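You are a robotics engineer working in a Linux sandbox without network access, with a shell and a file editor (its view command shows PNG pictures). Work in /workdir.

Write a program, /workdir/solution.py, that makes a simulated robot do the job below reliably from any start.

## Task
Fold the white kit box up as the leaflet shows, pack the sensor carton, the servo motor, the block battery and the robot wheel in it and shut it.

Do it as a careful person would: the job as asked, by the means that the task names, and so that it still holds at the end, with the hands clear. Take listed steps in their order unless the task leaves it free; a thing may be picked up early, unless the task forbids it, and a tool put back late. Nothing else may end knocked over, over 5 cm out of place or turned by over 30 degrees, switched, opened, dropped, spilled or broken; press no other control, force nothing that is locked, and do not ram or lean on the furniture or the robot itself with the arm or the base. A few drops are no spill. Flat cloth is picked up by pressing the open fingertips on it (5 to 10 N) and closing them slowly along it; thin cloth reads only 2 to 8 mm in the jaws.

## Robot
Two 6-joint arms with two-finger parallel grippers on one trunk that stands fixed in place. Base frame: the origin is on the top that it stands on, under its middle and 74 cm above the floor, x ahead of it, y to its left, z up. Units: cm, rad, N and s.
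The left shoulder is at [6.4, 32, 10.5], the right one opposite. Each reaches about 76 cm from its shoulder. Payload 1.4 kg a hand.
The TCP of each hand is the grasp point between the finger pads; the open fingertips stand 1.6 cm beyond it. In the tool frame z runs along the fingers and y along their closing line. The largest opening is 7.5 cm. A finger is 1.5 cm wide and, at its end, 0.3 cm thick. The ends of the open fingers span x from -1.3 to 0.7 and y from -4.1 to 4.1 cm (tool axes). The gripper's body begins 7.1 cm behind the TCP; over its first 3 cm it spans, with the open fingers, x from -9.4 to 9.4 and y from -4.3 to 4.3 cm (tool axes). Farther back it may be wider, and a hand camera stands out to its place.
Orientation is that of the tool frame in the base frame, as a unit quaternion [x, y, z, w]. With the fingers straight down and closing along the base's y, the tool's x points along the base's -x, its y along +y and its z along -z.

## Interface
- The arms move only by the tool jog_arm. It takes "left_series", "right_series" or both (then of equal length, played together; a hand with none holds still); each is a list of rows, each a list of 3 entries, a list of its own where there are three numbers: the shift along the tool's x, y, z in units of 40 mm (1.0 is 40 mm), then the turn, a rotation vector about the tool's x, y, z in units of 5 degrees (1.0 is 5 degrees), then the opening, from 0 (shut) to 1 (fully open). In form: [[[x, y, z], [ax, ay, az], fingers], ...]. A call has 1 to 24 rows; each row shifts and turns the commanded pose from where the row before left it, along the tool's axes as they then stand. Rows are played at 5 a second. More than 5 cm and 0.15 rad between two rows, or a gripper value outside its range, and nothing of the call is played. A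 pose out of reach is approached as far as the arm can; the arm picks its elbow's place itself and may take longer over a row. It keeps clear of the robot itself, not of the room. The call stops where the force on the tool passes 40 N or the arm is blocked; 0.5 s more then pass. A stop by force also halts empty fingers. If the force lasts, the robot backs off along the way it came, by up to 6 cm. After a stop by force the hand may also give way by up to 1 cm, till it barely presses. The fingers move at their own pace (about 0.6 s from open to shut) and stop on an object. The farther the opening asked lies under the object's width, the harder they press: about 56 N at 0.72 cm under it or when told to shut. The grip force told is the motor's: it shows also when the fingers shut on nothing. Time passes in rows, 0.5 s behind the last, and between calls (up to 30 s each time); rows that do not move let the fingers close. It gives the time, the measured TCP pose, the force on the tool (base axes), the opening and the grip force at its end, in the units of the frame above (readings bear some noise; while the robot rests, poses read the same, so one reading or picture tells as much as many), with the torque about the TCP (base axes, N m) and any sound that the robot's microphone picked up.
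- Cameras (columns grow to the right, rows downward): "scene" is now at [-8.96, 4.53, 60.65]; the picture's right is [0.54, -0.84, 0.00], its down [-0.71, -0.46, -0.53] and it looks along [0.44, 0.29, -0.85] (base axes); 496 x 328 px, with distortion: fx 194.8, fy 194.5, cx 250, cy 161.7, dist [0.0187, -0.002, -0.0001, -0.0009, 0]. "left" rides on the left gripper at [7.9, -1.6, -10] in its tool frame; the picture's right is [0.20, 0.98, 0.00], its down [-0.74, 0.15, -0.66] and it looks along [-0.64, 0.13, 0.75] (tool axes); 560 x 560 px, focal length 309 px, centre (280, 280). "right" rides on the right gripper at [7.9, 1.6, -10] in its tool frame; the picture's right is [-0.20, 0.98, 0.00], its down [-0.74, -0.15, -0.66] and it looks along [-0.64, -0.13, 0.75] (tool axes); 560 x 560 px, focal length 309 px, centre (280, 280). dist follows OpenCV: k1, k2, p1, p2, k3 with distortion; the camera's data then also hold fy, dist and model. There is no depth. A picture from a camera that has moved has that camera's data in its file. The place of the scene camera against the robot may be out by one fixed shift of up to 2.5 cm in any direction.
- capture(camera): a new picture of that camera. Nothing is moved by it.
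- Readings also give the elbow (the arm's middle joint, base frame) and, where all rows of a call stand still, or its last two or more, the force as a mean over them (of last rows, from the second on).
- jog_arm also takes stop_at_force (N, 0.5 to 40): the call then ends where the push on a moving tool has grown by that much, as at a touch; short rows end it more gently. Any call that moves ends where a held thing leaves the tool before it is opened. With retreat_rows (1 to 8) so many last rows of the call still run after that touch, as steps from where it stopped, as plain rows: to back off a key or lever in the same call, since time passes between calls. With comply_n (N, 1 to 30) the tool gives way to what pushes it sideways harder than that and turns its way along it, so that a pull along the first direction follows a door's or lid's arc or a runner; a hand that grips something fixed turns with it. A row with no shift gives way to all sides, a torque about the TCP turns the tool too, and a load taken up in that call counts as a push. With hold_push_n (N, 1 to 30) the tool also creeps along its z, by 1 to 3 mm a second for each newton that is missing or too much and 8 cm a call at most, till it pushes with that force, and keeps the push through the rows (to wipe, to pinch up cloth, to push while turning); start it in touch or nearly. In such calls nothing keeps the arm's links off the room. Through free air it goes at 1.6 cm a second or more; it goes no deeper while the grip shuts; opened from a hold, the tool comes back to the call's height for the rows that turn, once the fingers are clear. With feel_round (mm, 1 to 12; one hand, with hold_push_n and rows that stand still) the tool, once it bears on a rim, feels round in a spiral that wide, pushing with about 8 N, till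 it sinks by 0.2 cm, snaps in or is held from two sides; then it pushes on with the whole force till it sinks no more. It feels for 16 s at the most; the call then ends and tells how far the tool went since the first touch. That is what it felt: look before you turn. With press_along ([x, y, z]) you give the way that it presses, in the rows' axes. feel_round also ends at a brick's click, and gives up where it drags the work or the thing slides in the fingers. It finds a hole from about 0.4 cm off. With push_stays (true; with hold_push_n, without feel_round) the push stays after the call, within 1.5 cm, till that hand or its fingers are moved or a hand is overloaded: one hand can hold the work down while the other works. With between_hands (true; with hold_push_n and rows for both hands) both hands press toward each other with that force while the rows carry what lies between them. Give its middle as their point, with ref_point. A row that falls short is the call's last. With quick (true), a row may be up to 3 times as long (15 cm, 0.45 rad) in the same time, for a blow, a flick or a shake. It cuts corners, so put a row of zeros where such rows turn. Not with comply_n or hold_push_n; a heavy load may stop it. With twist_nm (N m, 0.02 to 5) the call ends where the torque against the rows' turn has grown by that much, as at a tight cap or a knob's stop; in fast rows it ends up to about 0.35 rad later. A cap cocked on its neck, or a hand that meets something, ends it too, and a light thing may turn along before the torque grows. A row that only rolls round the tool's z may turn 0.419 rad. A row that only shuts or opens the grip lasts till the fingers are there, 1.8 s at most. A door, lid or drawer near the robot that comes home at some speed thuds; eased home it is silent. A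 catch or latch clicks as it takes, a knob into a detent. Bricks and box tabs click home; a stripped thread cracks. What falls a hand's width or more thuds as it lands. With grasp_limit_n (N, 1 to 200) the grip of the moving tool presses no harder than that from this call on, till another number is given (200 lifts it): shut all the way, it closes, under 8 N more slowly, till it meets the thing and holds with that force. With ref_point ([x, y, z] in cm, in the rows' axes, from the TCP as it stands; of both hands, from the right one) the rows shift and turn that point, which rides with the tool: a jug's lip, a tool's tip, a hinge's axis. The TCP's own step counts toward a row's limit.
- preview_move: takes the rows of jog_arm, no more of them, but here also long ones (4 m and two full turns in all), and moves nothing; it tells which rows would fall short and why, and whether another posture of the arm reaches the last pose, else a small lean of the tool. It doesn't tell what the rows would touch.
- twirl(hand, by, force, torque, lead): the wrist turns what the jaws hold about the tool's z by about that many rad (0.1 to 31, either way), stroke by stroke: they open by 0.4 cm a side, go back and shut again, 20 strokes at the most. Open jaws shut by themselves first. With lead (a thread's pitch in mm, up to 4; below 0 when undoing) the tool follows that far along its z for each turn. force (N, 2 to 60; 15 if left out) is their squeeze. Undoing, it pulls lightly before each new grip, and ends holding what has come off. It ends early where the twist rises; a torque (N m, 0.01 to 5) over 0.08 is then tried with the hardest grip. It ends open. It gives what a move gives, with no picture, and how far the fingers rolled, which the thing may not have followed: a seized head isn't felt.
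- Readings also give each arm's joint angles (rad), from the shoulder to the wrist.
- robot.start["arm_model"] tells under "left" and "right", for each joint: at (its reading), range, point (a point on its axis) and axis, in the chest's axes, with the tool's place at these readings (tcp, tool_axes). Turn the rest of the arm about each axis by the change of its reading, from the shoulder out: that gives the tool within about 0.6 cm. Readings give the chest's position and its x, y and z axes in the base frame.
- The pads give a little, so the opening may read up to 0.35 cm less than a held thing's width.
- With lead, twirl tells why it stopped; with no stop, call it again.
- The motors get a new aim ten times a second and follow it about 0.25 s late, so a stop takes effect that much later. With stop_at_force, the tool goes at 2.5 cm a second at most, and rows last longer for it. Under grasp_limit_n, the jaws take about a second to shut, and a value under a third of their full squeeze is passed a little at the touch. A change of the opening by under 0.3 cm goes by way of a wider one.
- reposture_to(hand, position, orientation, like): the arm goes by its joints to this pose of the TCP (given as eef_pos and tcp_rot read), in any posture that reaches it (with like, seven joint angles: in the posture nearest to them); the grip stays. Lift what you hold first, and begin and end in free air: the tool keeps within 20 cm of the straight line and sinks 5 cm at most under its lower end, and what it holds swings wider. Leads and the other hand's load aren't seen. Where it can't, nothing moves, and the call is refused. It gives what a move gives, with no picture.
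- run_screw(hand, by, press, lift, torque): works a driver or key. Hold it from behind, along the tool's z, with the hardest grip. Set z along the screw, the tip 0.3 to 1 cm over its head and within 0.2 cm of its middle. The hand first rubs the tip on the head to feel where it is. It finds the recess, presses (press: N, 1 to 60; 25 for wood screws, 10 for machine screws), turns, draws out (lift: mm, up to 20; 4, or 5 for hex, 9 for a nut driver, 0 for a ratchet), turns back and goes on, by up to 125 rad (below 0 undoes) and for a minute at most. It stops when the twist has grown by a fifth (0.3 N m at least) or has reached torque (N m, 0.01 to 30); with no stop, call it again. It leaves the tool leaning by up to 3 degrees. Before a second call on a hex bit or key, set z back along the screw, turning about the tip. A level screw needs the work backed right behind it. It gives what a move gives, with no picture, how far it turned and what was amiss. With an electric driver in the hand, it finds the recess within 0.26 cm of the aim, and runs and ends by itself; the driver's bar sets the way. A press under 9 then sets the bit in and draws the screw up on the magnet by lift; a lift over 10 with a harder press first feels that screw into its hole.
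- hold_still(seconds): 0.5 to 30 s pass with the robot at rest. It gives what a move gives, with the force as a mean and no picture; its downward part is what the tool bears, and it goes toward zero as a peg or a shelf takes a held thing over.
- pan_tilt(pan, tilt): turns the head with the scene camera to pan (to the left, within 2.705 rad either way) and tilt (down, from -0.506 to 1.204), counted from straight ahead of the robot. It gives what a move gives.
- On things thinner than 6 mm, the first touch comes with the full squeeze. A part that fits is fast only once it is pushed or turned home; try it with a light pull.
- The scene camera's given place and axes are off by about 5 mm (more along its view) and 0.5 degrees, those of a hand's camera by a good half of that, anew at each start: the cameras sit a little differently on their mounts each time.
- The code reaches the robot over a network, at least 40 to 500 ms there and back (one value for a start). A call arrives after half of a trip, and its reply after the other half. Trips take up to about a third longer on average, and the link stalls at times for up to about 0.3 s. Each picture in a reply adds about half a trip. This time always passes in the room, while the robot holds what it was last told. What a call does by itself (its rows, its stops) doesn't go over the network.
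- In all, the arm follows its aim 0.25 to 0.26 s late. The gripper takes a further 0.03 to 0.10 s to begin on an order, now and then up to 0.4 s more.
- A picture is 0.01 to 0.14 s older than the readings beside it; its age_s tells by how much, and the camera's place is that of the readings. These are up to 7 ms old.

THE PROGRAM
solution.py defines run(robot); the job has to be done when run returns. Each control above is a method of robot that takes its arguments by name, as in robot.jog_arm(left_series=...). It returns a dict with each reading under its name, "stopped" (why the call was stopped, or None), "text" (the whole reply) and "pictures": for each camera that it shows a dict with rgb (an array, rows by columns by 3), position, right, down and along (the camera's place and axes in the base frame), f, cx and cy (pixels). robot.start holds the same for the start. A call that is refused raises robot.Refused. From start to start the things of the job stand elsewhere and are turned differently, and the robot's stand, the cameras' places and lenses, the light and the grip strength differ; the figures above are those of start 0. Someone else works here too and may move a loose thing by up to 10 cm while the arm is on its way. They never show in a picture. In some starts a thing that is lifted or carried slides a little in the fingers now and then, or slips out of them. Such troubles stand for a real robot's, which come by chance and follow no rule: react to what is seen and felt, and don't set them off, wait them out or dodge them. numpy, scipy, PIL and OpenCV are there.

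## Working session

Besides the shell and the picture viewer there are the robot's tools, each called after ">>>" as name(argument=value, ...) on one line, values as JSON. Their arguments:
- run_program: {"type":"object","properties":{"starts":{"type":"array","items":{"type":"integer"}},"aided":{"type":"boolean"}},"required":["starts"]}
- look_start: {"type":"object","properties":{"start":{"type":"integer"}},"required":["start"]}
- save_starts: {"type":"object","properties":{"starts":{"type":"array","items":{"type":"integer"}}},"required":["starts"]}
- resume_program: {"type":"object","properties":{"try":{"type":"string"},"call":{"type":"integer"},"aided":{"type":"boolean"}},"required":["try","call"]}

Start 0 reads:
time: 0.0
left_eef_pos: [8.46, 64.21, 11.09]
left_tcp_rot: [-0.004, 1.0, -0.007, -0.005]
left_ft_force: [-1.1, 0.4, -0.2]
left_wrist_torque: [-0.04, -0.02, -0.04]
left_gripper_width: 7.52
left_gripper_force: 0.0
left_joint angles: [-1.37, 0.311, 0.0, 1.524, 1.323, 1.578, -1.361]
left_elbow: [8.14, 39.96, 35.69]
right_eef_pos: [39.92, -29.49, 12.1]
right_tcp_rot: [0.003, 1.0, 0.004, -0.008]
right_ft_force: [0.1, 0.3, -0.4]
right_wrist_torque: [-0.01, 0.01, -0.01]
right_gripper_width: 7.48
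right_gripper_force: 0.0
right_joint angles: [0.009, 0.452, 0.0, 1.286, 1.417, 1.562, 0.014]
right_elbow: [19.43, -30.05, 34.2]
chest position: [0.0, -0.02, 10.49]
chest axes: [[1.0, 0.0, 0.0], [0.0, 1.0, 0.0], [0.0, 0.0, 1.0]]
head pan, tilt: [0.571, 1.014]
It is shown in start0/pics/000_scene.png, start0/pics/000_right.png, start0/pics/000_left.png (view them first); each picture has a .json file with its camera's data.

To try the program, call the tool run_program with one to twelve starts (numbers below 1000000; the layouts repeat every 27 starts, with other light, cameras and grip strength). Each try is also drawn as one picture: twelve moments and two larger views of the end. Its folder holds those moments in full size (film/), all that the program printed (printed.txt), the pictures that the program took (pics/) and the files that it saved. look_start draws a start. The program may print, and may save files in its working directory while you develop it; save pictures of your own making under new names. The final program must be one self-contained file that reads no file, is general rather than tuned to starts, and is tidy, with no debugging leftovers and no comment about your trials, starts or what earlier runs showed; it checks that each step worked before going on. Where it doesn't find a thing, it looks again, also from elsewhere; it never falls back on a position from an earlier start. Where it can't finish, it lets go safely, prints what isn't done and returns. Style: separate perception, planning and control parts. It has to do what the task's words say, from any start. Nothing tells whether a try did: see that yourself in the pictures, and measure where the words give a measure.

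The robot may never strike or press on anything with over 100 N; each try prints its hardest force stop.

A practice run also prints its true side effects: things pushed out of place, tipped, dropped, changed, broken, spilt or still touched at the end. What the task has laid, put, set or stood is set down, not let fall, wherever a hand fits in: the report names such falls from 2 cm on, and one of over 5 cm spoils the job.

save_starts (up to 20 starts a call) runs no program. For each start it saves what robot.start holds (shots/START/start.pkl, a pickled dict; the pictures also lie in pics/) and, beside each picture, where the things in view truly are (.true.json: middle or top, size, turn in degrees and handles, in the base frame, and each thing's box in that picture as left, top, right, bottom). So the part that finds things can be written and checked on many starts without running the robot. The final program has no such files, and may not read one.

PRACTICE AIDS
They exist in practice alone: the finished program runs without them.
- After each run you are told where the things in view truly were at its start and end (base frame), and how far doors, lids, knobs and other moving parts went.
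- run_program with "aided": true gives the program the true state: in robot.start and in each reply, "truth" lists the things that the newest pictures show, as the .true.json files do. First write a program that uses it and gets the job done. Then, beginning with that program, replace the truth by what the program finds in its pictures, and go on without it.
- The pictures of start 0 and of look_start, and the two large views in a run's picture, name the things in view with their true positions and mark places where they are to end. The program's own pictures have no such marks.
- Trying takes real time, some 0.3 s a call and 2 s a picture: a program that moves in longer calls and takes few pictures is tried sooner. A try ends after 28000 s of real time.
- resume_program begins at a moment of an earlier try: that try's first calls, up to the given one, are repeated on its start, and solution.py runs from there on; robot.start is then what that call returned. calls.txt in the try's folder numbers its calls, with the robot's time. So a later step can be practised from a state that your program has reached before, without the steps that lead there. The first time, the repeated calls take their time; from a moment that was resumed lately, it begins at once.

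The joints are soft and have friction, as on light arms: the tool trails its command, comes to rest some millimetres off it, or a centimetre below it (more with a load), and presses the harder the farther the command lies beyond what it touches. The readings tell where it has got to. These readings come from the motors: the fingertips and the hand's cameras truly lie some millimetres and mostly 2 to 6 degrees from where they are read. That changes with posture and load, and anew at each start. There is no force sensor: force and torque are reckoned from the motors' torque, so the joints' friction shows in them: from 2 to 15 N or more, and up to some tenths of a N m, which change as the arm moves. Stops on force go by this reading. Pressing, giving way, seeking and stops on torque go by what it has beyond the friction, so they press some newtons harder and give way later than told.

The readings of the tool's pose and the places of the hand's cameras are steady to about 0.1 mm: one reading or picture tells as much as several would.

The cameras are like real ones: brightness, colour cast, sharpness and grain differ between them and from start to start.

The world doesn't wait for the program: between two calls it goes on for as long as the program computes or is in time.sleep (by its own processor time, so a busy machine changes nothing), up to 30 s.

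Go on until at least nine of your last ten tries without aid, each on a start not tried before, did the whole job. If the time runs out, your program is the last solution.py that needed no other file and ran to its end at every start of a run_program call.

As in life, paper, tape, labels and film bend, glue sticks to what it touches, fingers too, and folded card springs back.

```bash
cd /workdir; ls -laR . | head -50; for f in start0/pics/*.json; do echo $f; cat $f; echo; done; nproc; free -g; python3 -V
```

```text
.:
total 16
drwxr-xr-x  4 agent agent 4096 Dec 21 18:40 .
drwxr-xr-x 22 root  root  4096 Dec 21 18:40 ..
drwxr-xr-x  2 agent agent 4096 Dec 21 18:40 pics
drwxr-xr-x  3 agent agent 4096 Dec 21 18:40 start0

./pics:
total 8
drwxr-xr-x 2 agent agent 4096 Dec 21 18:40 .
drwxr-xr-x 4 agent agent 4096 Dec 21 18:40 ..

./start0:
total 12
drwxr-xr-x 3 agent agent 4096 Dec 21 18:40 .
drwxr-xr-x 4 agent agent 4096 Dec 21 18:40 ..
drwxr-xr-x 2 agent agent 4096 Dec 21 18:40 pics

./start0/pics:
total 904
drwxr-xr-x 2 agent agent   4096 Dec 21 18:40 .
drwxr-xr-x 3 agent agent   4096 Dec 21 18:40 ..
-rw-r--r-- 1 agent agent    193 Jan  1  1970 000_left.json
-rw-r--r-- 1 agent agent 344988 Jan  1  1970 000_left.png
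-rw-r--r-- 1 agent agent    194 Jan  1  1970 000_right.json
-rw-r--r-- 1 agent agent 313670 Jan  1  1970 000_right.png
-rw-r--r-- 1 agent agent    273 Jan  1  1970 000_scene.json
-rw-r--r-- 1 agent agent 240798 Jan  1  1970 000_scene.png
start0/pics/000_left.json
{"position": [0.83, 62.59, 21.22], "right": [-0.2105, 0.9775, -0.0139], "down": [0.7432, 0.1693, 0.6473], "along": [0.635, 0.126, -0.7621], "f": 308.9, "cx": 280.0, "cy": 280.0, "age_s": 0.034}
start0/pics/000_right.json
{"position": [32.2, -27.97, 22.19], "right": [0.2081, 0.9781, 0.0038], "down": [0.747, -0.1614, 0.645], "along": [0.6315, -0.1314, -0.7642], "f": 308.9, "cx": 280.0, "cy": 280.0, "age_s": 0.032}
start0/pics/000_scene.json
{"position": [-8.96, 4.53, 60.65], "right": [0.5408, -0.8412, 0.0], "down": [-0.7145, -0.4593, -0.5277], "along": [0.4439, 0.2854, -0.8494], "f": 194.8, "cx": 250.0, "cy": 161.7, "fy": 194.5, "dist": [0.0187, -0.002, -0.0001, -0.0009, 0], "model": "radial", "age_s": 0.047}
2
               total        used        free      shared  buff/cache   available
Mem:               3           0           3           0           0           3
Swap:              0           0           0
Python 3.13.15
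```

View /workdir/start0/pics/000_scene.png

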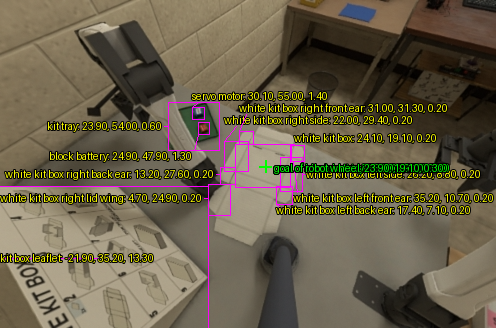

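View /workdir/start0/pics/000_right.png

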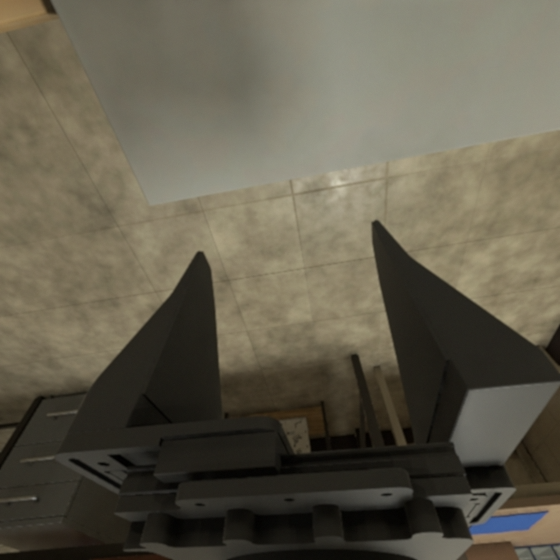

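View /workdir/start0/pics/000_left.png

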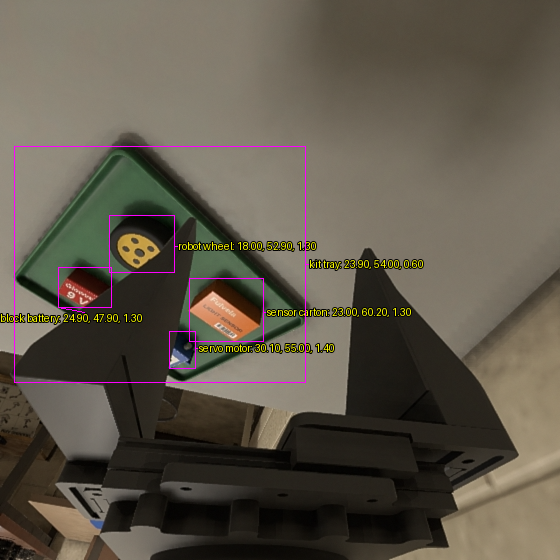

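>>> save_starts(starts=[0,1,2,3,4,5,6,7,8,9,10,11,12,13,14,15,16,17,18,19])

```text
shots/0: start.pkl, pics/000_scene.true.json, pics/000_right.true.json, pics/000_left.true.json
shots/1: start.pkl, pics/000_scene.true.json, pics/000_right.true.json, pics/000_left.true.json
shots/2: start.pkl, pics/000_scene.true.json, pics/000_right.true.json, pics/000_left.true.json
shots/3: start.pkl, pics/000_scene.true.json, pics/000_right.true.json, pics/000_left.true.json
shots/4: start.pkl, pics/000_scene.true.json, pics/000_right.true.json, pics/000_left.true.json
shots/5: start.pkl, pics/000_scene.true.json, pics/000_right.true.json, pics/000_left.true.json
shots/6: start.pkl, pics/000_scene.true.json, pics/000_right.true.json, pics/000_left.true.json
shots/7: start.pkl, pics/000_scene.true.json, pics/000_right.true.json, pics/000_left.true.json
shots/8: start.pkl, pics/000_scene.true.json, pics/000_right.true.json, pics/000_left.true.json
shots/9: start.pkl, pics/000_scene.true.json, pics/000_right.true.json, pics/000_left.true.json
shots/10: start.pkl, pics/000_scene.true.json, pics/000_right.true.json, pics/000_left.true.json
shots/11: start.pkl, pics/000_scene.true.json, pics/000_right.true.json, pics/000_left.true.json
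shots/12: start.pkl, pics/000_scene.true.json, pics/000_right.true.json, pics/000_left.true.json
shots/13: start.pkl, pics/000_scene.true.json, pics/000_right.true.json, pics/000_left.true.json
shots/14: start.pkl, pics/000_scene.true.json, pics/000_right.true.json, pics/000_left.true.json
shots/15: start.pkl, pics/000_scene.true.json, pics/000_right.true.json, pics/000_left.true.json
shots/16: start.pkl, pics/000_scene.true.json, pics/000_right.true.json, pics/000_left.true.json
shots/17: start.pkl, pics/000_scene.true.json, pics/000_right.true.json, pics/000_left.true.json
shots/18: start.pkl, pics/000_scene.true.json, pics/000_right.true.json, pics/000_left.true.json
shots/19: start.pkl, pics/000_scene.true.json, pics/000_right.true.json, pics/000_left.true.json
```

>>> save_starts(starts=[20,21,22,23,24,25,26])

```text
shots/20: start.pkl, pics/000_scene.true.json, pics/000_right.true.json, pics/000_left.true.json
shots/21: start.pkl, pics/000_scene.true.json, pics/000_right.true.json, pics/000_left.true.json
shots/22: start.pkl, pics/000_scene.true.json, pics/000_right.true.json, pics/000_left.true.json
shots/23: start.pkl, pics/000_scene.true.json, pics/000_right.true.json, pics/000_left.true.json
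shots/24: start.pkl, pics/000_scene.true.json, pics/000_right.true.json, pics/000_left.true.json
shots/25: start.pkl, pics/000_scene.true.json, pics/000_right.true.json, pics/000_left.true.json
shots/26: start.pkl, pics/000_scene.true.json, pics/000_right.true.json, pics/000_left.true.json
```

```bash
cd /workdir; ls shots/0 shots/0/pics; cat shots/0/pics/000_scene.true.json; echo; cat shots/0/pics/000_left.true.json; python3 -c "
import pickle
d=pickle.load(open('shots/0/start.pkl','rb'))
for k,v in d.items():
    if k=='pictures':
        for c,p in v.items(): print(c,{a:(b if a!='rgb' else b.shape) for a,b in p.items()})
    else: print(k,repr(v))
"; pip list 2>/dev/null
```

```text
shots/0:
pics
start.pkl

shots/0/pics:
000_left.json
000_left.png
000_left.true.json
000_right.json
000_right.png
000_right.true.json
000_scene.json
000_scene.png
000_scene.true.json
{"time_s": 0.0, "things": [{"name": "white kit box", "centre": [24.1, 19.1, 0.2], "size": [16.3, 13.3, 0.3], "yaw": 101.0, "tilt": 0, "foot_top_z": [0.0, 0.3], "box": [235, 144, 290, 187]}, {"name": "sensor carton", "centre": [23.0, 60.2, 1.3], "size": [5.4, 3.6, 1.8], "yaw": 58.0, "tilt": 0, "foot_top_z": [0.4, 2.2]}, {"name": "white kit box inside", "top": [23.9, 19.1, 0.3], "size": [13.6, 9.6], "yaw": 101.0}, {"name": "servo motor", "centre": [30.1, 55.0, 1.4], "size": [5.4, 4.1, 2.0], "yaw": 49.0, "tilt": 0, "foot_top_z": [0.4, 2.4], "box": [192, 107, 204, 119]}, {"name": "block battery", "centre": [24.9, 47.9, 1.3], "size": [4.6, 2.6, 1.7], "yaw": 60.0, "tilt": 0, "foot_top_z": [0.4, 2.1], "box": [198, 122, 209, 134]}, {"name": "robot wheel", "centre": [18.0, 52.9, 1.3], "size": [4.8, 4.8, 1.8], "yaw": 54.0, "tilt": 0, "foot_top_z": [0.4, 2.2]}, {"name": "kit tray", "centre": [23.9, 54.0, 0.6], "size":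 [20.0, 19.0, 1.2], "yaw": 54.0, "tilt": 0, "foot_top_z": [0.0, 1.2], "box": [168, 102, 219, 150]}, {"name": "white kit box right back ear", "centre": [13.2, 27.6, 0.2], "handles": [[11.3, 26.8, 0.2]], "moves": "turns", "axis": [-0.2, 0.98, 0.0], "pivot": [15.8, 28.2, 0.2], "now": 0.0, "shut_open": [90.0, 0.0], "box": [220, 167, 235, 184]}, {"name": "white kit box right side", "centre": [22.0, 29.4, 0.2], "moves": "turns", "axis": [0.98, 0.2, 0.0], "pivot": [22.4, 27.1, 0.2], "now": -0.0, "shut_open": [90.0, 0.0], "box": [224, 141, 248, 171]}, {"name": "white kit box right front ear", "centre": [31.0, 31.3, 0.2], "handles": [[33.4, 31.3, 0.2]], "moves": "turns", "axis": [0.2, -0.98, 0.0], "pivot": [28.2, 30.8, 0.2], "now": -0.0, "shut_open": [90.0, 0.0], "box": [239, 131, 253, 144]}, {"name": "white kit box right lid wing", "centre": [4.7, 24.9, 0.2], "handles": [[3.4, 26.0, 0.2]], "moves": "turns", "axis": [0.98, 0.2, 0.0], "pivot": [5.4, 23.2, 0.2], "now": 0.0, "shut_open": [90.0, 0.0], "box": [208, 184, 230, 215]}, {"name": "kit box leaflet", "centre": [-21.9, 35.2, 13.3], "size": [42.0, 19.3, 26.5], "yaw": 84.0, "tilt": 0, "foot_top_z": [0.0, 26.5], "box": [-13, 186, 208, 333]}, {"name": "white kit box left front ear", "centre": [35.2, 10.7, 0.2], "handles": [[37.3, 12.1, 0.2]], "moves": "turns", "axis": [0.2, -0.98, 0.0], "pivot": [32.4, 10.0, 0.2], "now": -0.0, "shut_open": [90.0, 0.0], "box": [291, 145, 304, 161]}, {"name": "white kit box left side", "centre": [26.2, 8.8, 0.2], "moves": "turns", "axis": [-0.98, -0.2, 0.0], "pivot": [25.7, 11.1, 0.2], "now": -0.0, "shut_open": [90.0, 0.0], "box": [280, 157, 302, 191]}, {"name": "white kit box left back ear", "centre": [17.4, 7.1, 0.2], "handles": [[15.2, 7.6, 0.2]], "moves": "turns", "axis": [-0.2, 0.98, 0.0], "pivot":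 [20.0, 7.5, 0.2], "now": 0.0, "shut_open": [90.0, 0.0], "box": [276, 186, 292, 204]}]}
{"time_s": 0.0, "things": [{"name": "white kit box", "centre": [24.1, 19.1, 0.2], "size": [16.3, 13.3, 0.3], "yaw": 101.0, "tilt": 0, "foot_top_z": [0.0, 0.3]}, {"name": "sensor carton", "centre": [23.0, 60.2, 1.3], "size": [5.4, 3.6, 1.8], "yaw": 58.0, "tilt": 0, "foot_top_z": [0.4, 2.2], "box": [189, 278, 263, 341]}, {"name": "white kit box inside", "top": [23.9, 19.1, 0.3], "size": [13.6, 9.6], "yaw": 101.0}, {"name": "servo motor", "centre": [30.1, 55.0, 1.4], "size": [5.4, 4.1, 2.0], "yaw": 49.0, "tilt": 0, "foot_top_z": [0.4, 2.4], "box": [169, 331, 195, 368]}, {"name": "block battery", "centre": [24.9, 47.9, 1.3], "size": [4.6, 2.6, 1.7], "yaw": 60.0, "tilt": 0, "foot_top_z": [0.4, 2.1], "box": [58, 267, 111, 307]}, {"name": "robot wheel", "centre": [18.0, 52.9, 1.3], "size": [4.8, 4.8, 1.8], "yaw": 54.0, "tilt": 0, "foot_top_z": [0.4, 2.2], "box": [109, 215, 174, 272]}, {"name": "kit tray", "centre": [23.9, 54.0, 0.6], "size": [20.0, 19.0, 1.2], "yaw": 54.0, "tilt": 0, "foot_top_z": [0.0, 1.2], "box": [14, 146, 305, 382]}, {"name": "white kit box right back ear", "centre": [13.2, 27.6, 0.2], "handles": [[11.3, 26.8, 0.2]], "moves": "turns", "axis": [-0.2, 0.98, 0.0], "pivot": [15.8, 28.2, 0.2], "now": 0.0, "shut_open": [90.0, 0.0]}, {"name": "white kit box right side", "centre": [22.0, 29.4, 0.2], "moves": "turns", "axis": [0.98, 0.2, 0.0], "pivot": [22.4, 27.1, 0.2], "now": -0.0, "shut_open": [90.0, 0.0]}, {"name": "white kit box right front ear", "centre": [31.0, 31.3, 0.2], "handles": [[33.4, 31.3, 0.2]], "moves": "turns", "axis": [0.2, -0.98, 0.0], "pivot": [28.2, 30.8, 0.2], "now": -0.0, "shut_open": [90.0, 0.0]}, {"name": "white kit box right lid wing", "centre": [4.7, 24.9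, 0.2], "handles": [[3.4, 26.0, 0.2]], "moves": "turns", "axis": [0.98, 0.2, 0.0], "pivot": [5.4, 23.2, 0.2], "now": 0.0, "shut_open": [90.0, 0.0]}, {"name": "kit box leaflet", "centre": [-21.9, 35.2, 13.3], "size": [42.0, 19.3, 26.5], "yaw": 84.0, "tilt": 0, "foot_top_z": [0.0, 26.5]}, {"name": "white kit box left front ear", "centre": [35.2, 10.7, 0.2], "handles": [[37.3, 12.1, 0.2]], "moves": "turns", "axis": [0.2, -0.98, 0.0], "pivot": [32.4, 10.0, 0.2], "now": -0.0, "shut_open": [90.0, 0.0]}, {"name": "white kit box left side", "centre": [26.2, 8.8, 0.2], "moves": "turns", "axis": [-0.98, -0.2, 0.0], "pivot": [25.7, 11.1, 0.2], "now": -0.0, "shut_open": [90.0, 0.0]}, {"name": "white kit box left back ear", "centre": [17.4, 7.1, 0.2], "handles": [[15.2, 7.6, 0.2]], "moves": "turns", "axis": [-0.2, 0.98, 0.0], "pivot": [20.0, 7.5, 0.2], "now": 0.0, "shut_open": [90.0, 0.0]}]}stopped None
text 'time: 0.0\nleft_eef_pos: [8.46, 64.21, 11.09]\nleft_tcp_rot: [-0.004, 1.0, -0.007, -0.005]\nleft_ft_force: [-1.1, 0.4, -0.2]\nleft_wrist_torque: [-0.04, -0.02, -0.04]\nleft_gripper_width: 7.52\nleft_gripper_force: 0.0\nleft_joint angles: [-1.37, 0.311, 0.0, 1.524, 1.323, 1.578, -1.361]\nleft_elbow: [8.14, 39.96, 35.69]\nright_eef_pos: [39.92, -29.49, 12.1]\nright_tcp_rot: [0.003, 1.0, 0.004, -0.008]\nright_ft_force: [0.1, 0.3, -0.4]\nright_wrist_torque: [-0.01, 0.01, -0.01]\nright_gripper_width: 7.48\nright_gripper_force: 0.0\nright_joint angles: [0.009, 0.452, 0.0, 1.286, 1.417, 1.562, 0.014]\nright_elbow: [19.43, -30.05, 34.2]\nchest position: [0.0, -0.02, 10.49]\nchest axes: [[1.0, 0.0, 0.0], [0.0, 1.0, 0.0], [0.0, 0.0, 1.0]]\nhead pan, tilt: [0.571, 1.014]'
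time 0.0
left_eef_pos [8.46, 64.21, 11.09]
left_tcp_rot [-0.004, 1.0, -0.007, -0.005]
left_ft_force [-1.1, 0.4, -0.2]
left_wrist_torque [-0.04, -0.02, -0.04]
left_gripper_width 7.52
left_gripper_force 0.0
left_joint angles [-1.37, 0.311, 0.0, 1.524, 1.323, 1.578, -1.361]
left_elbow [8.14, 39.96, 35.69]
right_eef_pos [39.92, -29.49, 12.1]
right_tcp_rot [0.003, 1.0, 0.004, -0.008]
right_ft_force [0.1, 0.3, -0.4]
right_wrist_torque [-0.01, 0.01, -0.01]
right_gripper_width 7.48
right_gripper_force 0.0
right_joint angles [0.009, 0.452, 0.0, 1.286, 1.417, 1.562, 0.014]
right_elbow [19.43, -30.05, 34.2]
chest position [0.0, -0.02, 10.49]
chest axes [[1.0, 0.0, 0.0], [0.0, 1.0, 0.0], [0.0, 0.0, 1.0]]
head pan, tilt [0.571, 1.014]
scene {'position': array([-8.96,  4.53, 60.65]), 'right': array([ 0.5408, -0.8412,  0.    ]), 'down': array([-0.7145, -0.4593, -0.5277]), 'along': array([ 0.4439,  0.2854, -0.8494]), 'f': 194.8, 'cx': 250.0, 'cy': 161.7, 'fy': 194.5, 'dist': array([ 0.0187, -0.002 , -0.0001, -0.0009,  0.    ]), 'model': 'radial', 'age_s': 0.047, 'rgb': (328, 496, 3)}
right {'position': array([ 32.2 , -27.97,  22.19]), 'right': array([0.2081, 0.9781, 0.0038]), 'down': array([ 0.747 , -0.1614,  0.645 ]), 'along': array([ 0.6315, -0.1314, -0.7642]), 'f': 308.9, 'cx': 280.0, 'cy': 280.0, 'age_s': 0.032, 'rgb': (560, 560, 3)}
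left {'position': array([ 0.83, 62.59, 21.22]), 'right': array([-0.2105,  0.9775, -0.0139]), 'down': array([0.7432, 0.1693, 0.6473]), 'along': array([ 0.635 ,  0.126 , -0.7621]), 'f': 308.9, 'cx': 280.0, 'cy': 280.0, 'age_s': 0.034, 'rgb': (560, 560, 3)}
arm_model {'left': {'at': [-1.36956, 0.31032, 0.0, 1.52332, 1.32366, 1.57795, -1.36136], 'range': [[-2.58309, 3.01942], [-1.53589, 2.05949], [0.0, 0.0], [0.03491, 3.05433], [-1.53589, 1.53589], [0.03491, 3.10669], [-2.05949, 2.05949]], 'point': [[6.0, 30.0, -4.09], [6.4, 31.96, 0.0], [6.4, 31.96, 0.0], [8.01, 39.86, 25.14], [13.05, 64.57, 24.57], [13.82, 68.32, 17.11], [12.99, 64.41, 13.64]], 'axis': [[0.0, 0.0, -1.0], [-0.9798, 0.1999, 0.0], [0.0, 0.0, 0.0], [-0.9798, 0.1999, 0.0], [-0.9798, 0.1999, 0.0], [0.1998, 0.9797, -0.0156], [0.0102, 0.0138, 0.9999]], 'slides': [False, False, False, False, False, False, False], 'tcp': [8.46, 64.19, 0.59], 'tool_axes': [[-0.9999, -0.0081, 0.0103], [-0.0082, 0.9999, -0.0137], [-0.0102, -0.0138, -0.9999]]}, 'right': {'at': [0.0089, 0.45239, 0.0, 1.28701, 1.41791, 1.5619, 0.01361], 'range': [[-2.58309, 3.01942], [-1.53589, 2.05949], [0.0, 0.0], [0.03491, 3.05433], [-1.53589, 1.53589], [0.03491, 3.10669], [-2.05949, 2.05949]], 'point': [[6.0, -30.0, -4.09], [8.0, -29.98, 0.0], [8.0, -29.98, 0.0], [19.54, -29.88, 23.75], [44.7, -29.65, 25.55], [48.53, -29.62, 18.09], [44.53, -29.62, 14.62]], 'axis': [[0.0, 0.0, 1.0], [-0.0089, 1.0, 0.0], [0.0, 0.0, 0.0], [-0.0089, 1.0, 0.0], [-0.0089, 1.0, 0.0], [-0.9998, -0.0089, 0.0157], [-0.0158, 0.0088, -0.9998]], 'slides': [False, False, False, False, False, False, False], 'tcp': [39.92, -29.49, 1.59], 'tool_axes': [[-0.9999, 0.0046, 0.0159], [0.0048, 1.0, 0.0087], [-0.0158, 0.0088, -0.9998]]}}
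```

```bash
cd /workdir; mkdir -p view tools; cat > tools/mont.py <<'E'
import sys, cv2, numpy as np
def mont(files,out,cols=3,scale=1.0,labels=None):
    ims=[cv2.imread(f) if isinstance(f,str) else f for f in files]
    ims=[cv2.resize(i,None,fx=scale,fy=scale,interpolation=cv2.INTER_CUBIC if scale>1 else cv2.INTER_AREA) for i in ims]
    h=max(i.shape[0] for i in ims); w=max(i.shape[1] for i in ims)
    rows=(len(ims)+cols-1)//cols
    M=np.zeros((rows*h,cols*w,3),np.uint8)
    for k,i in enumerate(ims):
        r,c=divmod(k,cols); M[r*h:r*h+i.shape[0],c*w:c*w+i.shape[1]]=i
        lab=labels[k] if labels else (files[k][-28:] if isinstance(files[k],str) else str(k))
        cv2.putText(M,lab,(c*w+3,r*h+14),0,0.45,(0,255,255),1)
    cv2.imwrite(out,M)
if __name__=='__main__':
    mont(sys.argv[4:],sys.argv[1],int(sys.argv[2]),float(sys.argv[3]))
E
python3 tools/mont.py view/a.png 1 3 shots/0/pics/000_scene.png
python3 tools/mont.py view/b.png 4 1 $(for i in $(seq 1 16); do echo shots/$i/pics/000_scene.png; done)
python3 - <<'E'
import json,pickle
for s in range(27):
    d=pickle.load(open(f'shots/{s}/start.pkl','rb'))
    T={}
    for c in ['scene','left','right']:
        for t in json.load(open(f'shots/{s}/pics/000_{c}.true.json'))['things']: T[t['name']]=t
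    g=lambda n:(T[n]['centre'][:2],T[n]['yaw']) if n in T else None
    print(s,'box',g('white kit box'),T['white kit box']['size'],'tray',g('kit tray'),'leaf',g('kit box leaflet'),'L',d['left_eef_pos'],'R',d['right_eef_pos'],d['head pan, tilt'],d['pictures']['scene']['position'], [n for n in T if not n.startswith('white') and n not in('kit tray','kit box leaflet','sensor carton','servo motor','block battery','robot wheel')])
E
```

```text
0 box ([24.1, 19.1], 101.0) [16.3, 13.3, 0.3] tray ([23.9, 54.0], 54.0) leaf ([-21.9, 35.2], 84.0) L [8.46, 64.21, 11.09] R [39.92, -29.49, 12.1] [0.571, 1.014] [-8.96  4.53 60.65] []
1 box ([24.1, 22.6], 145.0) [16.3, 13.3, 0.3] tray None leaf None L [39.22, 29.48, 11.65] R [39.85, -29.49, 12.06] [0.812, 0.915] [-9.65  6.68 61.53] []
2 box ([20.0, 13.4], 154.0) [16.3, 13.3, 0.3] tray None leaf None L [39.72, 29.48, 11.51] R [40.02, -29.42, 12.07] [0.969, 1.14] [-11.91   5.96  59.68] []
3 box ([20.3, -14.5], 73.0) [16.3, 13.3, 0.3] tray ([27.8, 11.7], -157.0) leaf None L [39.91, 29.46, 11.74] R [40.0, -29.46, 12.04] [0.007, 1.087] [-8.270e+00  6.000e-02  6.007e+01] []
4 box ([23.3, -20.7], 105.0) [16.3, 13.3, 0.3] tray ([34.0, 11.9], 91.0) leaf None L [39.58, 29.45, 12.09] R [39.79, -29.52, 12.1] [-0.061, 1.038] [-7.84 -0.51 60.46] []
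5 box ([24.1, -11.9], 81.0) [16.3, 13.3, 0.3] tray ([24.9, 14.8], -23.0) leaf None L [39.85, 29.43, 12.42] R [39.48, -29.55, 12.74] [-0.216, 1.105] [-8.61 -1.63 59.94] []
6 box ([25.6, -11.7], 101.0) [16.3, 13.3, 0.3] tray ([27.5, 24.6], -113.0) leaf None L [39.93, 29.49, 11.73] R [39.75, -29.53, 12.17] [0.201, 1.059] [-8.18  1.59 60.28] []
7 box ([17.5, -12.4], 1.0) [16.3, 13.3, 0.3] tray None leaf ([51.4, -22.1], -102.0) L [40.03, 29.45, 10.48] R [38.9, -22.02, 12.11] [-0.454, 1.173] [-9.79 -3.02 59.44] []
8 box ([21.5, 20.6], 107.0) [16.3, 13.3, 0.3] tray None leaf None L [40.04, 29.52, 11.45] R [39.87, -29.45, 12.07] [0.586, 1.018] [-9.04  4.62 60.63] []
9 box ([15.2, -13.0], 101.0) [16.3, 13.3, 0.3] tray ([36.6, 5.8], 154.0) leaf None L [38.85, 22.02, 12.56] R [39.91, -29.45, 11.26] [-0.218, 1.114] [-8.71 -1.63 59.86] []
10 box ([27.9, -19.7], 134.0) [16.3, 13.3, 0.3] tray ([30.4, 27.9], -65.0) leaf None L [39.84, 29.4, 11.57] R [39.82, -29.49, 12.12] [0.113, 1.094] [-8.39  0.86 60.01] []
11 box ([20.4, -8.3], -25.0) [16.3, 13.3, 0.3] tray None leaf ([52.6, -17.5], -83.0) L [39.87, 29.49, 11.6] R [39.82, -29.53, 12.09] [-0.524, 1.066] [-9.15 -3.96 60.22] []
12 box ([25.2, -14.5], 77.0) [16.3, 13.3, 0.3] tray ([22.7, 17.0], -1.0) leaf None L [39.84, 29.47, 11.76] R [39.84, -29.46, 12.12] [0.016, 1.07] [-8.11  0.12 60.2 ] []
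13 box ([24.9, 15.0], 58.0) [16.3, 13.3, 0.3] tray ([24.0, 49.4], 171.0) leaf None L [16.13, 54.05, 12.62] R [39.66, -29.51, 12.67] [0.86, 1.044] [-10.7    6.16  60.42] []
14 box ([25.7, 22.7], 93.0) [16.3, 13.3, 0.3] tray None leaf None L [39.38, 29.42, 12.17] R [39.74, -29.48, 12.2] [1.072, 0.848] [-11.34   8.52  62.16] []
15 box ([26.4, 17.6], -161.0) [16.3, 13.3, 0.3] tray None leaf None L [39.85, 29.43, 11.75] R [39.71, -29.49, 12.24] [0.721, 1.005] [-9.63  5.58 60.73] []
16 box ([18.5, -14.3], 15.0) [16.3, 13.3, 0.3] tray ([22.4, -56.6], 36.0) leaf ([54.9, -9.7], -78.0) L [39.85, 29.41, 11.47] R [39.84, -29.56, 12.06] [-0.829, 0.969] [-10.08  -6.47  61.04] []
17 box ([17.2, -13.4], 12.0) [16.3, 13.3, 0.3] tray ([23.4, -51.9], 26.0) leaf ([54.7, -8.4], -71.0) L [39.58, 29.47, 10.89] R [39.92, -29.43, 13.25] [-0.478, 1.1] [-9.25 -3.51 59.97] []
18 box ([23.9, 20.7], 63.0) [16.3, 13.3, 0.3] tray None leaf None L [39.83, 29.39, 11.8] R [39.55, -29.4, 12.29] [0.815, 1.096] [-10.75   5.57  60.01] []
19 box ([17.7, -11.5], 37.0) [16.3, 13.3, 0.3] tray None leaf ([56.0, -12.5], -107.0) L [39.82, 29.46, 11.61] R [39.77, -29.58, 12.06] [-0.986, 0.984] [-11.24  -7.2   60.9 ] []
20 box ([27.1, 13.8], 90.0) [16.3, 13.3, 0.3] tray ([18.3, 48.7], -158.0) leaf None L [8.69, 64.25, 12.57] R [39.89, -29.5, 12.1] [0.436, 0.979] [-8.13  3.66 60.95] []
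21 box ([29.3, -23.4], 171.0) [16.3, 13.3, 0.3] tray ([30.7, 22.6], -86.0) leaf None L [39.9, 29.48, 11.66] R [39.97, -29.51, 12.17] [-0.024, 1.023] [-7.69 -0.21 60.59] []
22 box ([23.5, -18.4], 90.0) [16.3, 13.3, 0.3] tray ([23.0, 8.4], 90.0) leaf None L [40.0, 29.44, 11.3] R [40.07, -29.43, 11.95] [-0.394, 1.175] [-9.64 -2.65 59.43] []
23 box ([23.5, -15.9], 100.0) [16.3, 13.3, 0.3] tray ([25.3, 17.2], -157.0) leaf None L [39.66, 29.49, 11.56] R [39.85, -29.54, 12.06] [0.129, 1.175] [-9.18  0.89 59.43] []
24 box ([27.3, -19.3], 116.0) [16.3, 13.3, 0.3] tray ([25.2, 19.5], 9.0) leaf None L [39.84, 29.44, 11.88] R [39.67, -29.46, 12.83] [-0.091, 1.068] [-8.14 -0.72 60.21] []
25 box ([16.9, -19.2], 44.0) [16.3, 13.3, 0.3] tray ([39.1, 6.6], -71.0) leaf None L [38.88, 22.06, 12.58] R [39.83, -29.49, 12.13] [-0.059, 1.065] [-8.09 -0.47 60.24] []
26 box ([23.8, 19.9], 96.0) [16.3, 13.3, 0.3] tray None leaf None L [39.74, 29.51, 11.43] R [40.01, -29.53, 11.98] [0.424, 0.927] [-7.69  3.74 61.42] []
```

View /workdir/view/a.png

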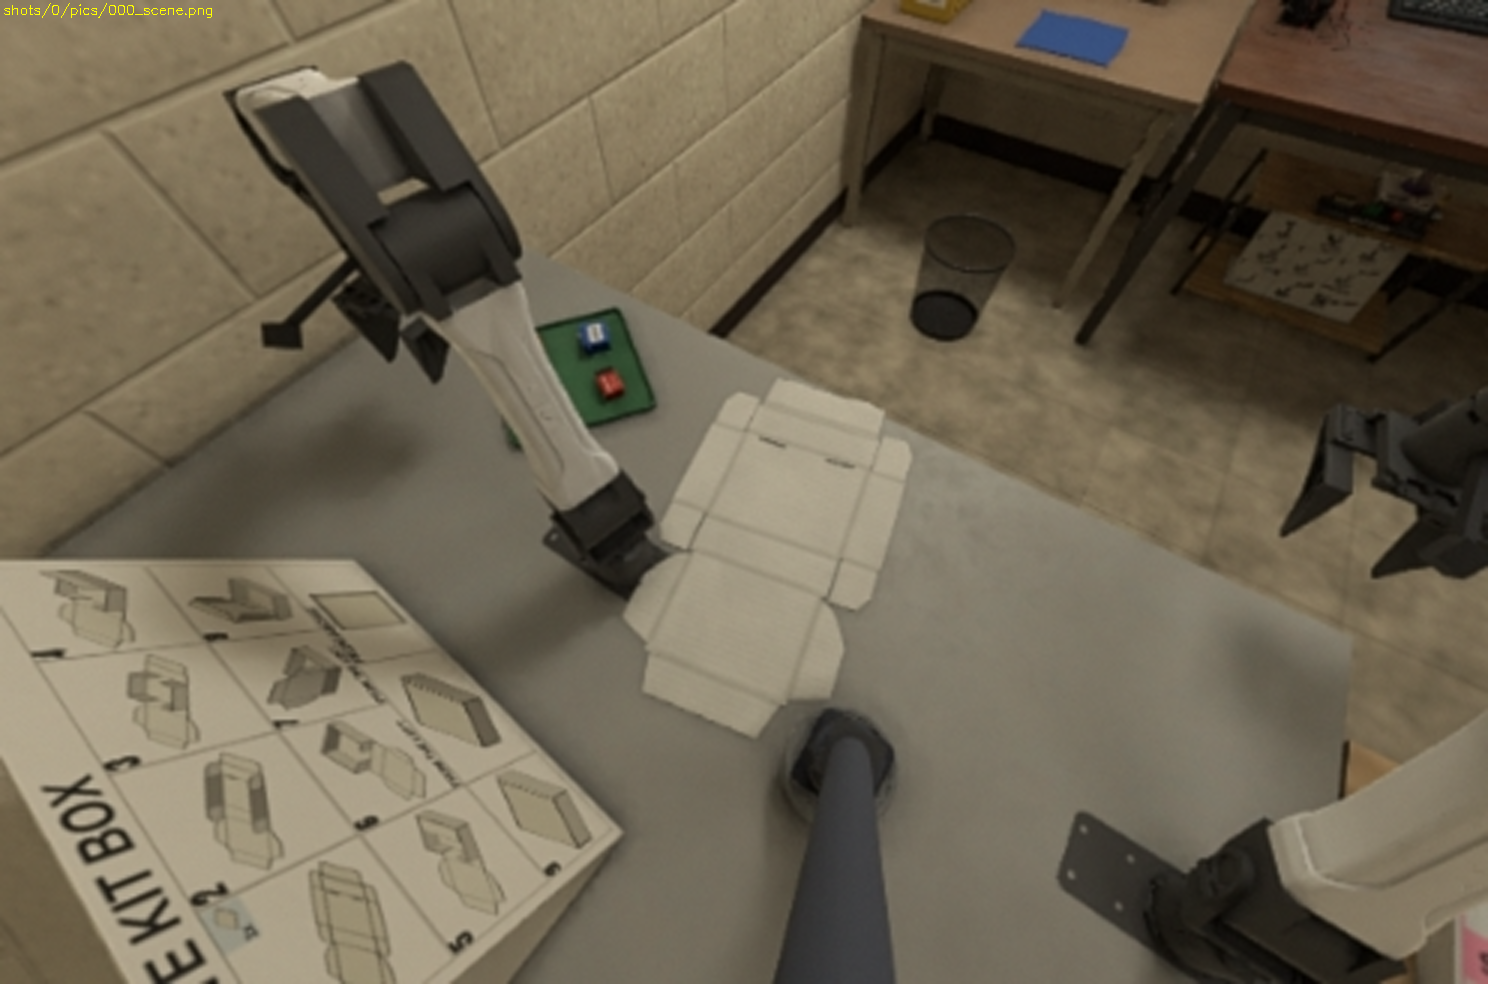

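View /workdir/view/b.png

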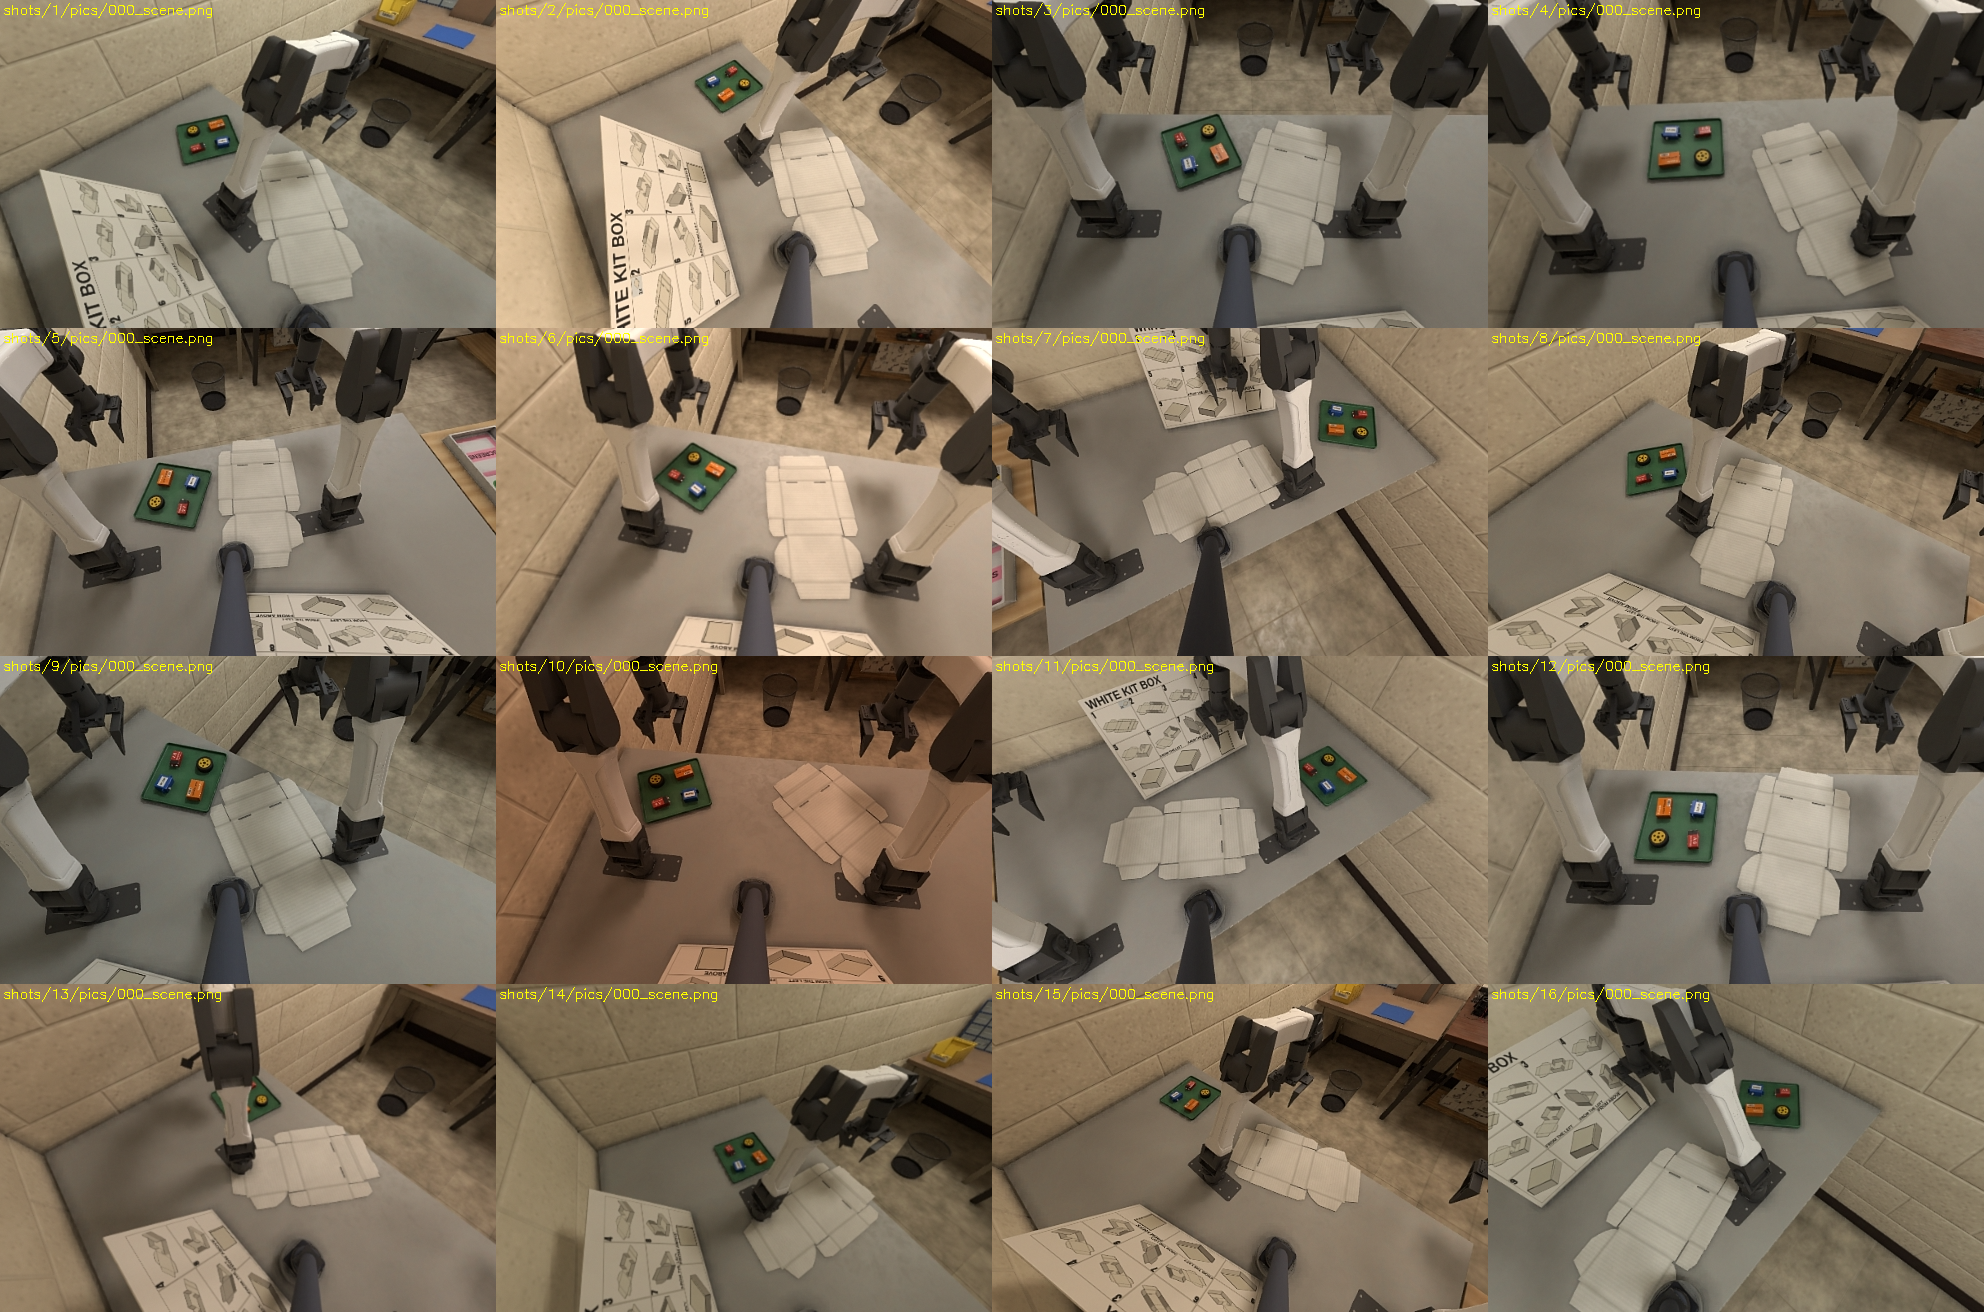

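```bash
cd /workdir; python3 tools/mont.py view/b.png 4 1 $(for i in $(seq 17 26); do echo shots/$i/pics/000_scene.png; done)
python3 tools/mont.py view/a.png 3 1 $(for i in 7 11 16 17 19 ; do echo shots/$i/pics/000_right.png; done) shots/19/pics/000_left.png
python3 - <<'E'
import json,pickle
names={}
for s in range(27):
    for c in ['scene','left','right']:
        for t in json.load(open(f'shots/{s}/pics/000_{c}.true.json'))['things']: names.setdefault(t['name'],[]).append(s)
for n in names: print(n,sorted(set(names[n])))
for t in json.load(open(f'shots/12/pics/000_scene.true.json'))['things']: print(t)
E
```

```text
white kit box [0, 1, 2, 3, 4, 5, 6, 7, 8, 9, 10, 11, 12, 13, 14, 15, 16, 17, 18, 19, 20, 21, 22, 23, 24, 25, 26]
sensor carton [0, 1, 2, 3, 4, 5, 6, 7, 8, 9, 10, 11, 12, 13, 14, 15, 16, 18, 19, 20, 21, 22, 23, 24, 25, 26]
white kit box inside [0, 1, 2, 3, 4, 5, 6, 7, 8, 9, 10, 11, 12, 13, 14, 15, 16, 17, 18, 19, 20, 21, 22, 23, 24, 25, 26]
servo motor [0, 1, 2, 3, 4, 5, 6, 7, 8, 9, 10, 11, 12, 13, 14, 15, 16, 17, 18, 19, 20, 21, 22, 23, 24, 25, 26]
block battery [0, 1, 2, 3, 4, 5, 6, 7, 8, 9, 10, 11, 12, 13, 14, 15, 16, 17, 18, 19, 20, 21, 22, 23, 24, 25, 26]
robot wheel [0, 1, 2, 3, 4, 5, 6, 7, 8, 9, 10, 11, 12, 13, 14, 15, 16, 17, 18, 19, 20, 21, 22, 23, 24, 25, 26]
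kit tray [0, 3, 4, 5, 6, 9, 10, 12, 13, 16, 17, 20, 21, 22, 23, 24, 25]
white kit box right back ear [0, 1, 7, 8, 11, 13, 16, 17, 18, 19, 25, 26]
white kit box right side [0, 1, 2, 3, 4, 5, 7, 8, 9, 11, 12, 13, 14, 16, 17, 18, 19, 22, 23, 25, 26]
white kit box right front ear [0, 1, 2, 3, 4, 5, 6, 7, 8, 9, 11, 12, 14, 15, 16, 17, 18, 19, 22, 23, 24, 25, 26]
white kit box right lid wing [0, 7, 11, 13, 16, 17, 19, 20]
kit box leaflet [0, 7, 11, 16, 17, 19]
white kit box left front ear [0, 1, 2, 3, 4, 5, 6, 8, 9, 10, 12, 13, 14, 15, 16, 17, 18, 19, 20, 21, 22, 23, 24, 25, 26]
white kit box left side [0, 1, 2, 3, 4, 5, 6, 8, 9, 10, 12, 14, 15, 18, 19, 20, 21, 22, 23, 24, 25, 26]
white kit box left back ear [0, 1, 2, 3, 4, 5, 6, 8, 9, 10, 12, 14, 15, 20, 21, 22, 23, 24, 26]
white kit box inner wall [1, 2, 3, 4, 5, 6, 7, 8, 9, 10, 12, 13, 14, 15, 16, 17, 18, 19, 20, 21, 22, 23, 24, 25, 26]
white kit box wall top [1, 2, 3, 4, 5, 6, 7, 8, 9, 10, 11, 12, 13, 14, 15, 16, 17, 18, 19, 20, 21, 22, 23, 24, 25, 26]
white kit box front wall [1, 2, 3, 4, 5, 6, 7, 8, 9, 10, 11, 12, 14, 15, 16, 17, 18, 19, 21, 22, 23, 24, 25, 26]
white kit box back wall [1, 2, 3, 4, 5, 6, 7, 8, 9, 10, 12, 13, 14, 15, 18, 21, 22, 23, 24, 25, 26]
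white kit box left lid wing [2, 6, 10, 11, 15, 21, 24]
white kit box lid flap [7, 11, 13, 15, 17]
white kit box lid [10, 11, 13, 14, 18, 21]
{'name': 'white kit box', 'centre': [25.2, -14.5, 0.2], 'size': [16.3, 13.3, 0.3], 'yaw': 77.0, 'tilt': 0, 'foot_top_z': [0.0, 0.3], 'box': [275, 137, 344, 193]}
{'name': 'sensor carton', 'centre': [27.2, 21.4, 1.3], 'size': [5.4, 3.6, 1.8], 'yaw': 3.0, 'tilt': 0, 'foot_top_z': [0.4, 2.2], 'box': [168, 142, 185, 163]}
{'name': 'white kit box inside', 'top': [25.0, -14.5, 0.3], 'size': [13.6, 9.6], 'yaw': 77.0}
{'name': 'servo motor', 'centre': [27.0, 12.6, 1.4], 'size': [5.4, 4.1, 2.0], 'yaw': -6.0, 'tilt': 0, 'foot_top_z': [0.4, 2.4], 'box': [202, 143, 219, 163]}
{'name': 'block battery', 'centre': [18.2, 12.7, 1.3], 'size': [4.6, 2.6, 1.7], 'yaw': 5.0, 'tilt': 0, 'foot_top_z': [0.4, 2.1], 'box': [199, 174, 211, 194]}
{'name': 'robot wheel', 'centre': [18.4, 21.3, 1.3], 'size': [4.8, 4.8, 1.8], 'yaw': -1.0, 'tilt': 0, 'foot_top_z': [0.4, 2.2], 'box': [160, 172, 181, 192]}
{'name': 'white kit box left front ear', 'centre': [31.8, -26.8, 0.2], 'handles': [[34.2, -26.4, 0.2]], 'moves': 'turns', 'axis': [-0.22, -0.97, 0.0], 'pivot': [28.9, -26.2, 0.2], 'now': -0.0, 'shut_open': [90.0, 0.0], 'box': [345, 133, 362, 153]}
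{'name': 'white kit box inner wall', 'centre': [39.2, -17.7, 0.2], 'handles': [[40.6, -18.1, 0.2]], 'moves': 'turns', 'axis': [-0.22, -0.97, 0.0], 'pivot': [36.9, -17.2, 0.2], 'now': -0.0, 'shut_open': [90.0, 0.0], 'box': [290, 111, 345, 133]}
{'name': 'white kit box wall top', 'centre': [36.6, -17.1, 0.2], 'moves': 'turns', 'axis': [-0.22, -0.97, 0.0], 'pivot': [36.2, -17.0, 0.2], 'now': -0.0, 'shut_open': [90.0, 0.0], 'box': [289, 122, 345, 135]}
{'name': 'white kit box front wall', 'centre': [34.0, -16.5, 0.2], 'moves': 'turns', 'axis': [-0.22, -0.97, 0.0], 'pivot': [31.6, -16.0, 0.2], 'now': -0.0, 'shut_open': [90.0, 0.0], 'box': [285, 124, 346, 149]}
{'name': 'white kit box left side', 'centre': [22.8, -24.7, 0.2], 'moves': 'turns', 'axis': [-0.97, 0.22, 0.0], 'pivot': [23.3, -22.4, 0.2], 'now': -0.0, 'shut_open': [90.0, 0.0], 'box': [340, 150, 362, 197]}
{'name': 'kit tray', 'centre': [22.7, 17.0, 0.6], 'size': [20.0, 19.0, 1.2], 'yaw': -1.0, 'tilt': 0, 'foot_top_z': [0.0, 1.2], 'box': [145, 135, 230, 207]}
{'name': 'white kit box right front ear', 'centre': [36.5, -6.3, 0.2], 'handles': [[38.6, -7.3, 0.2]], 'moves': 'turns', 'axis': [-0.22, -0.97, 0.0], 'pivot': [33.7, -5.6, 0.2], 'now': -0.0, 'shut_open': [90.0, 0.0], 'box': [270, 119, 288, 138]}
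{'name': 'white kit box left back ear', 'centre': [14.1, -22.7, 0.2], 'handles': [[12.3, -21.3, 0.2]], 'moves': 'turns', 'axis': [0.22, 0.97, 0.0], 'pivot': [16.6, -23.4, 0.2], 'now': 0.0, 'shut_open': [90.0, 0.0], 'box': [340, 193, 359, 216]}
{'name': 'white kit box right side', 'centre': [27.5, -4.3, 0.2], 'moves': 'turns', 'axis': [0.97, -0.22, 0.0], 'pivot': [27.0, -6.6, 0.2], 'now': -0.0, 'shut_open': [90.0, 0.0], 'box': [258, 135, 285, 178]}
{'name': 'white kit box back wall', 'centre': [16.4, -12.5, 0.2], 'moves': 'turns', 'axis': [0.22, 0.97, 0.0], 'pivot': [18.7, -13.0, 0.2], 'now': -0.0, 'shut_open': [90.0, 0.0], 'box': [272, 179, 340, 212]}
```

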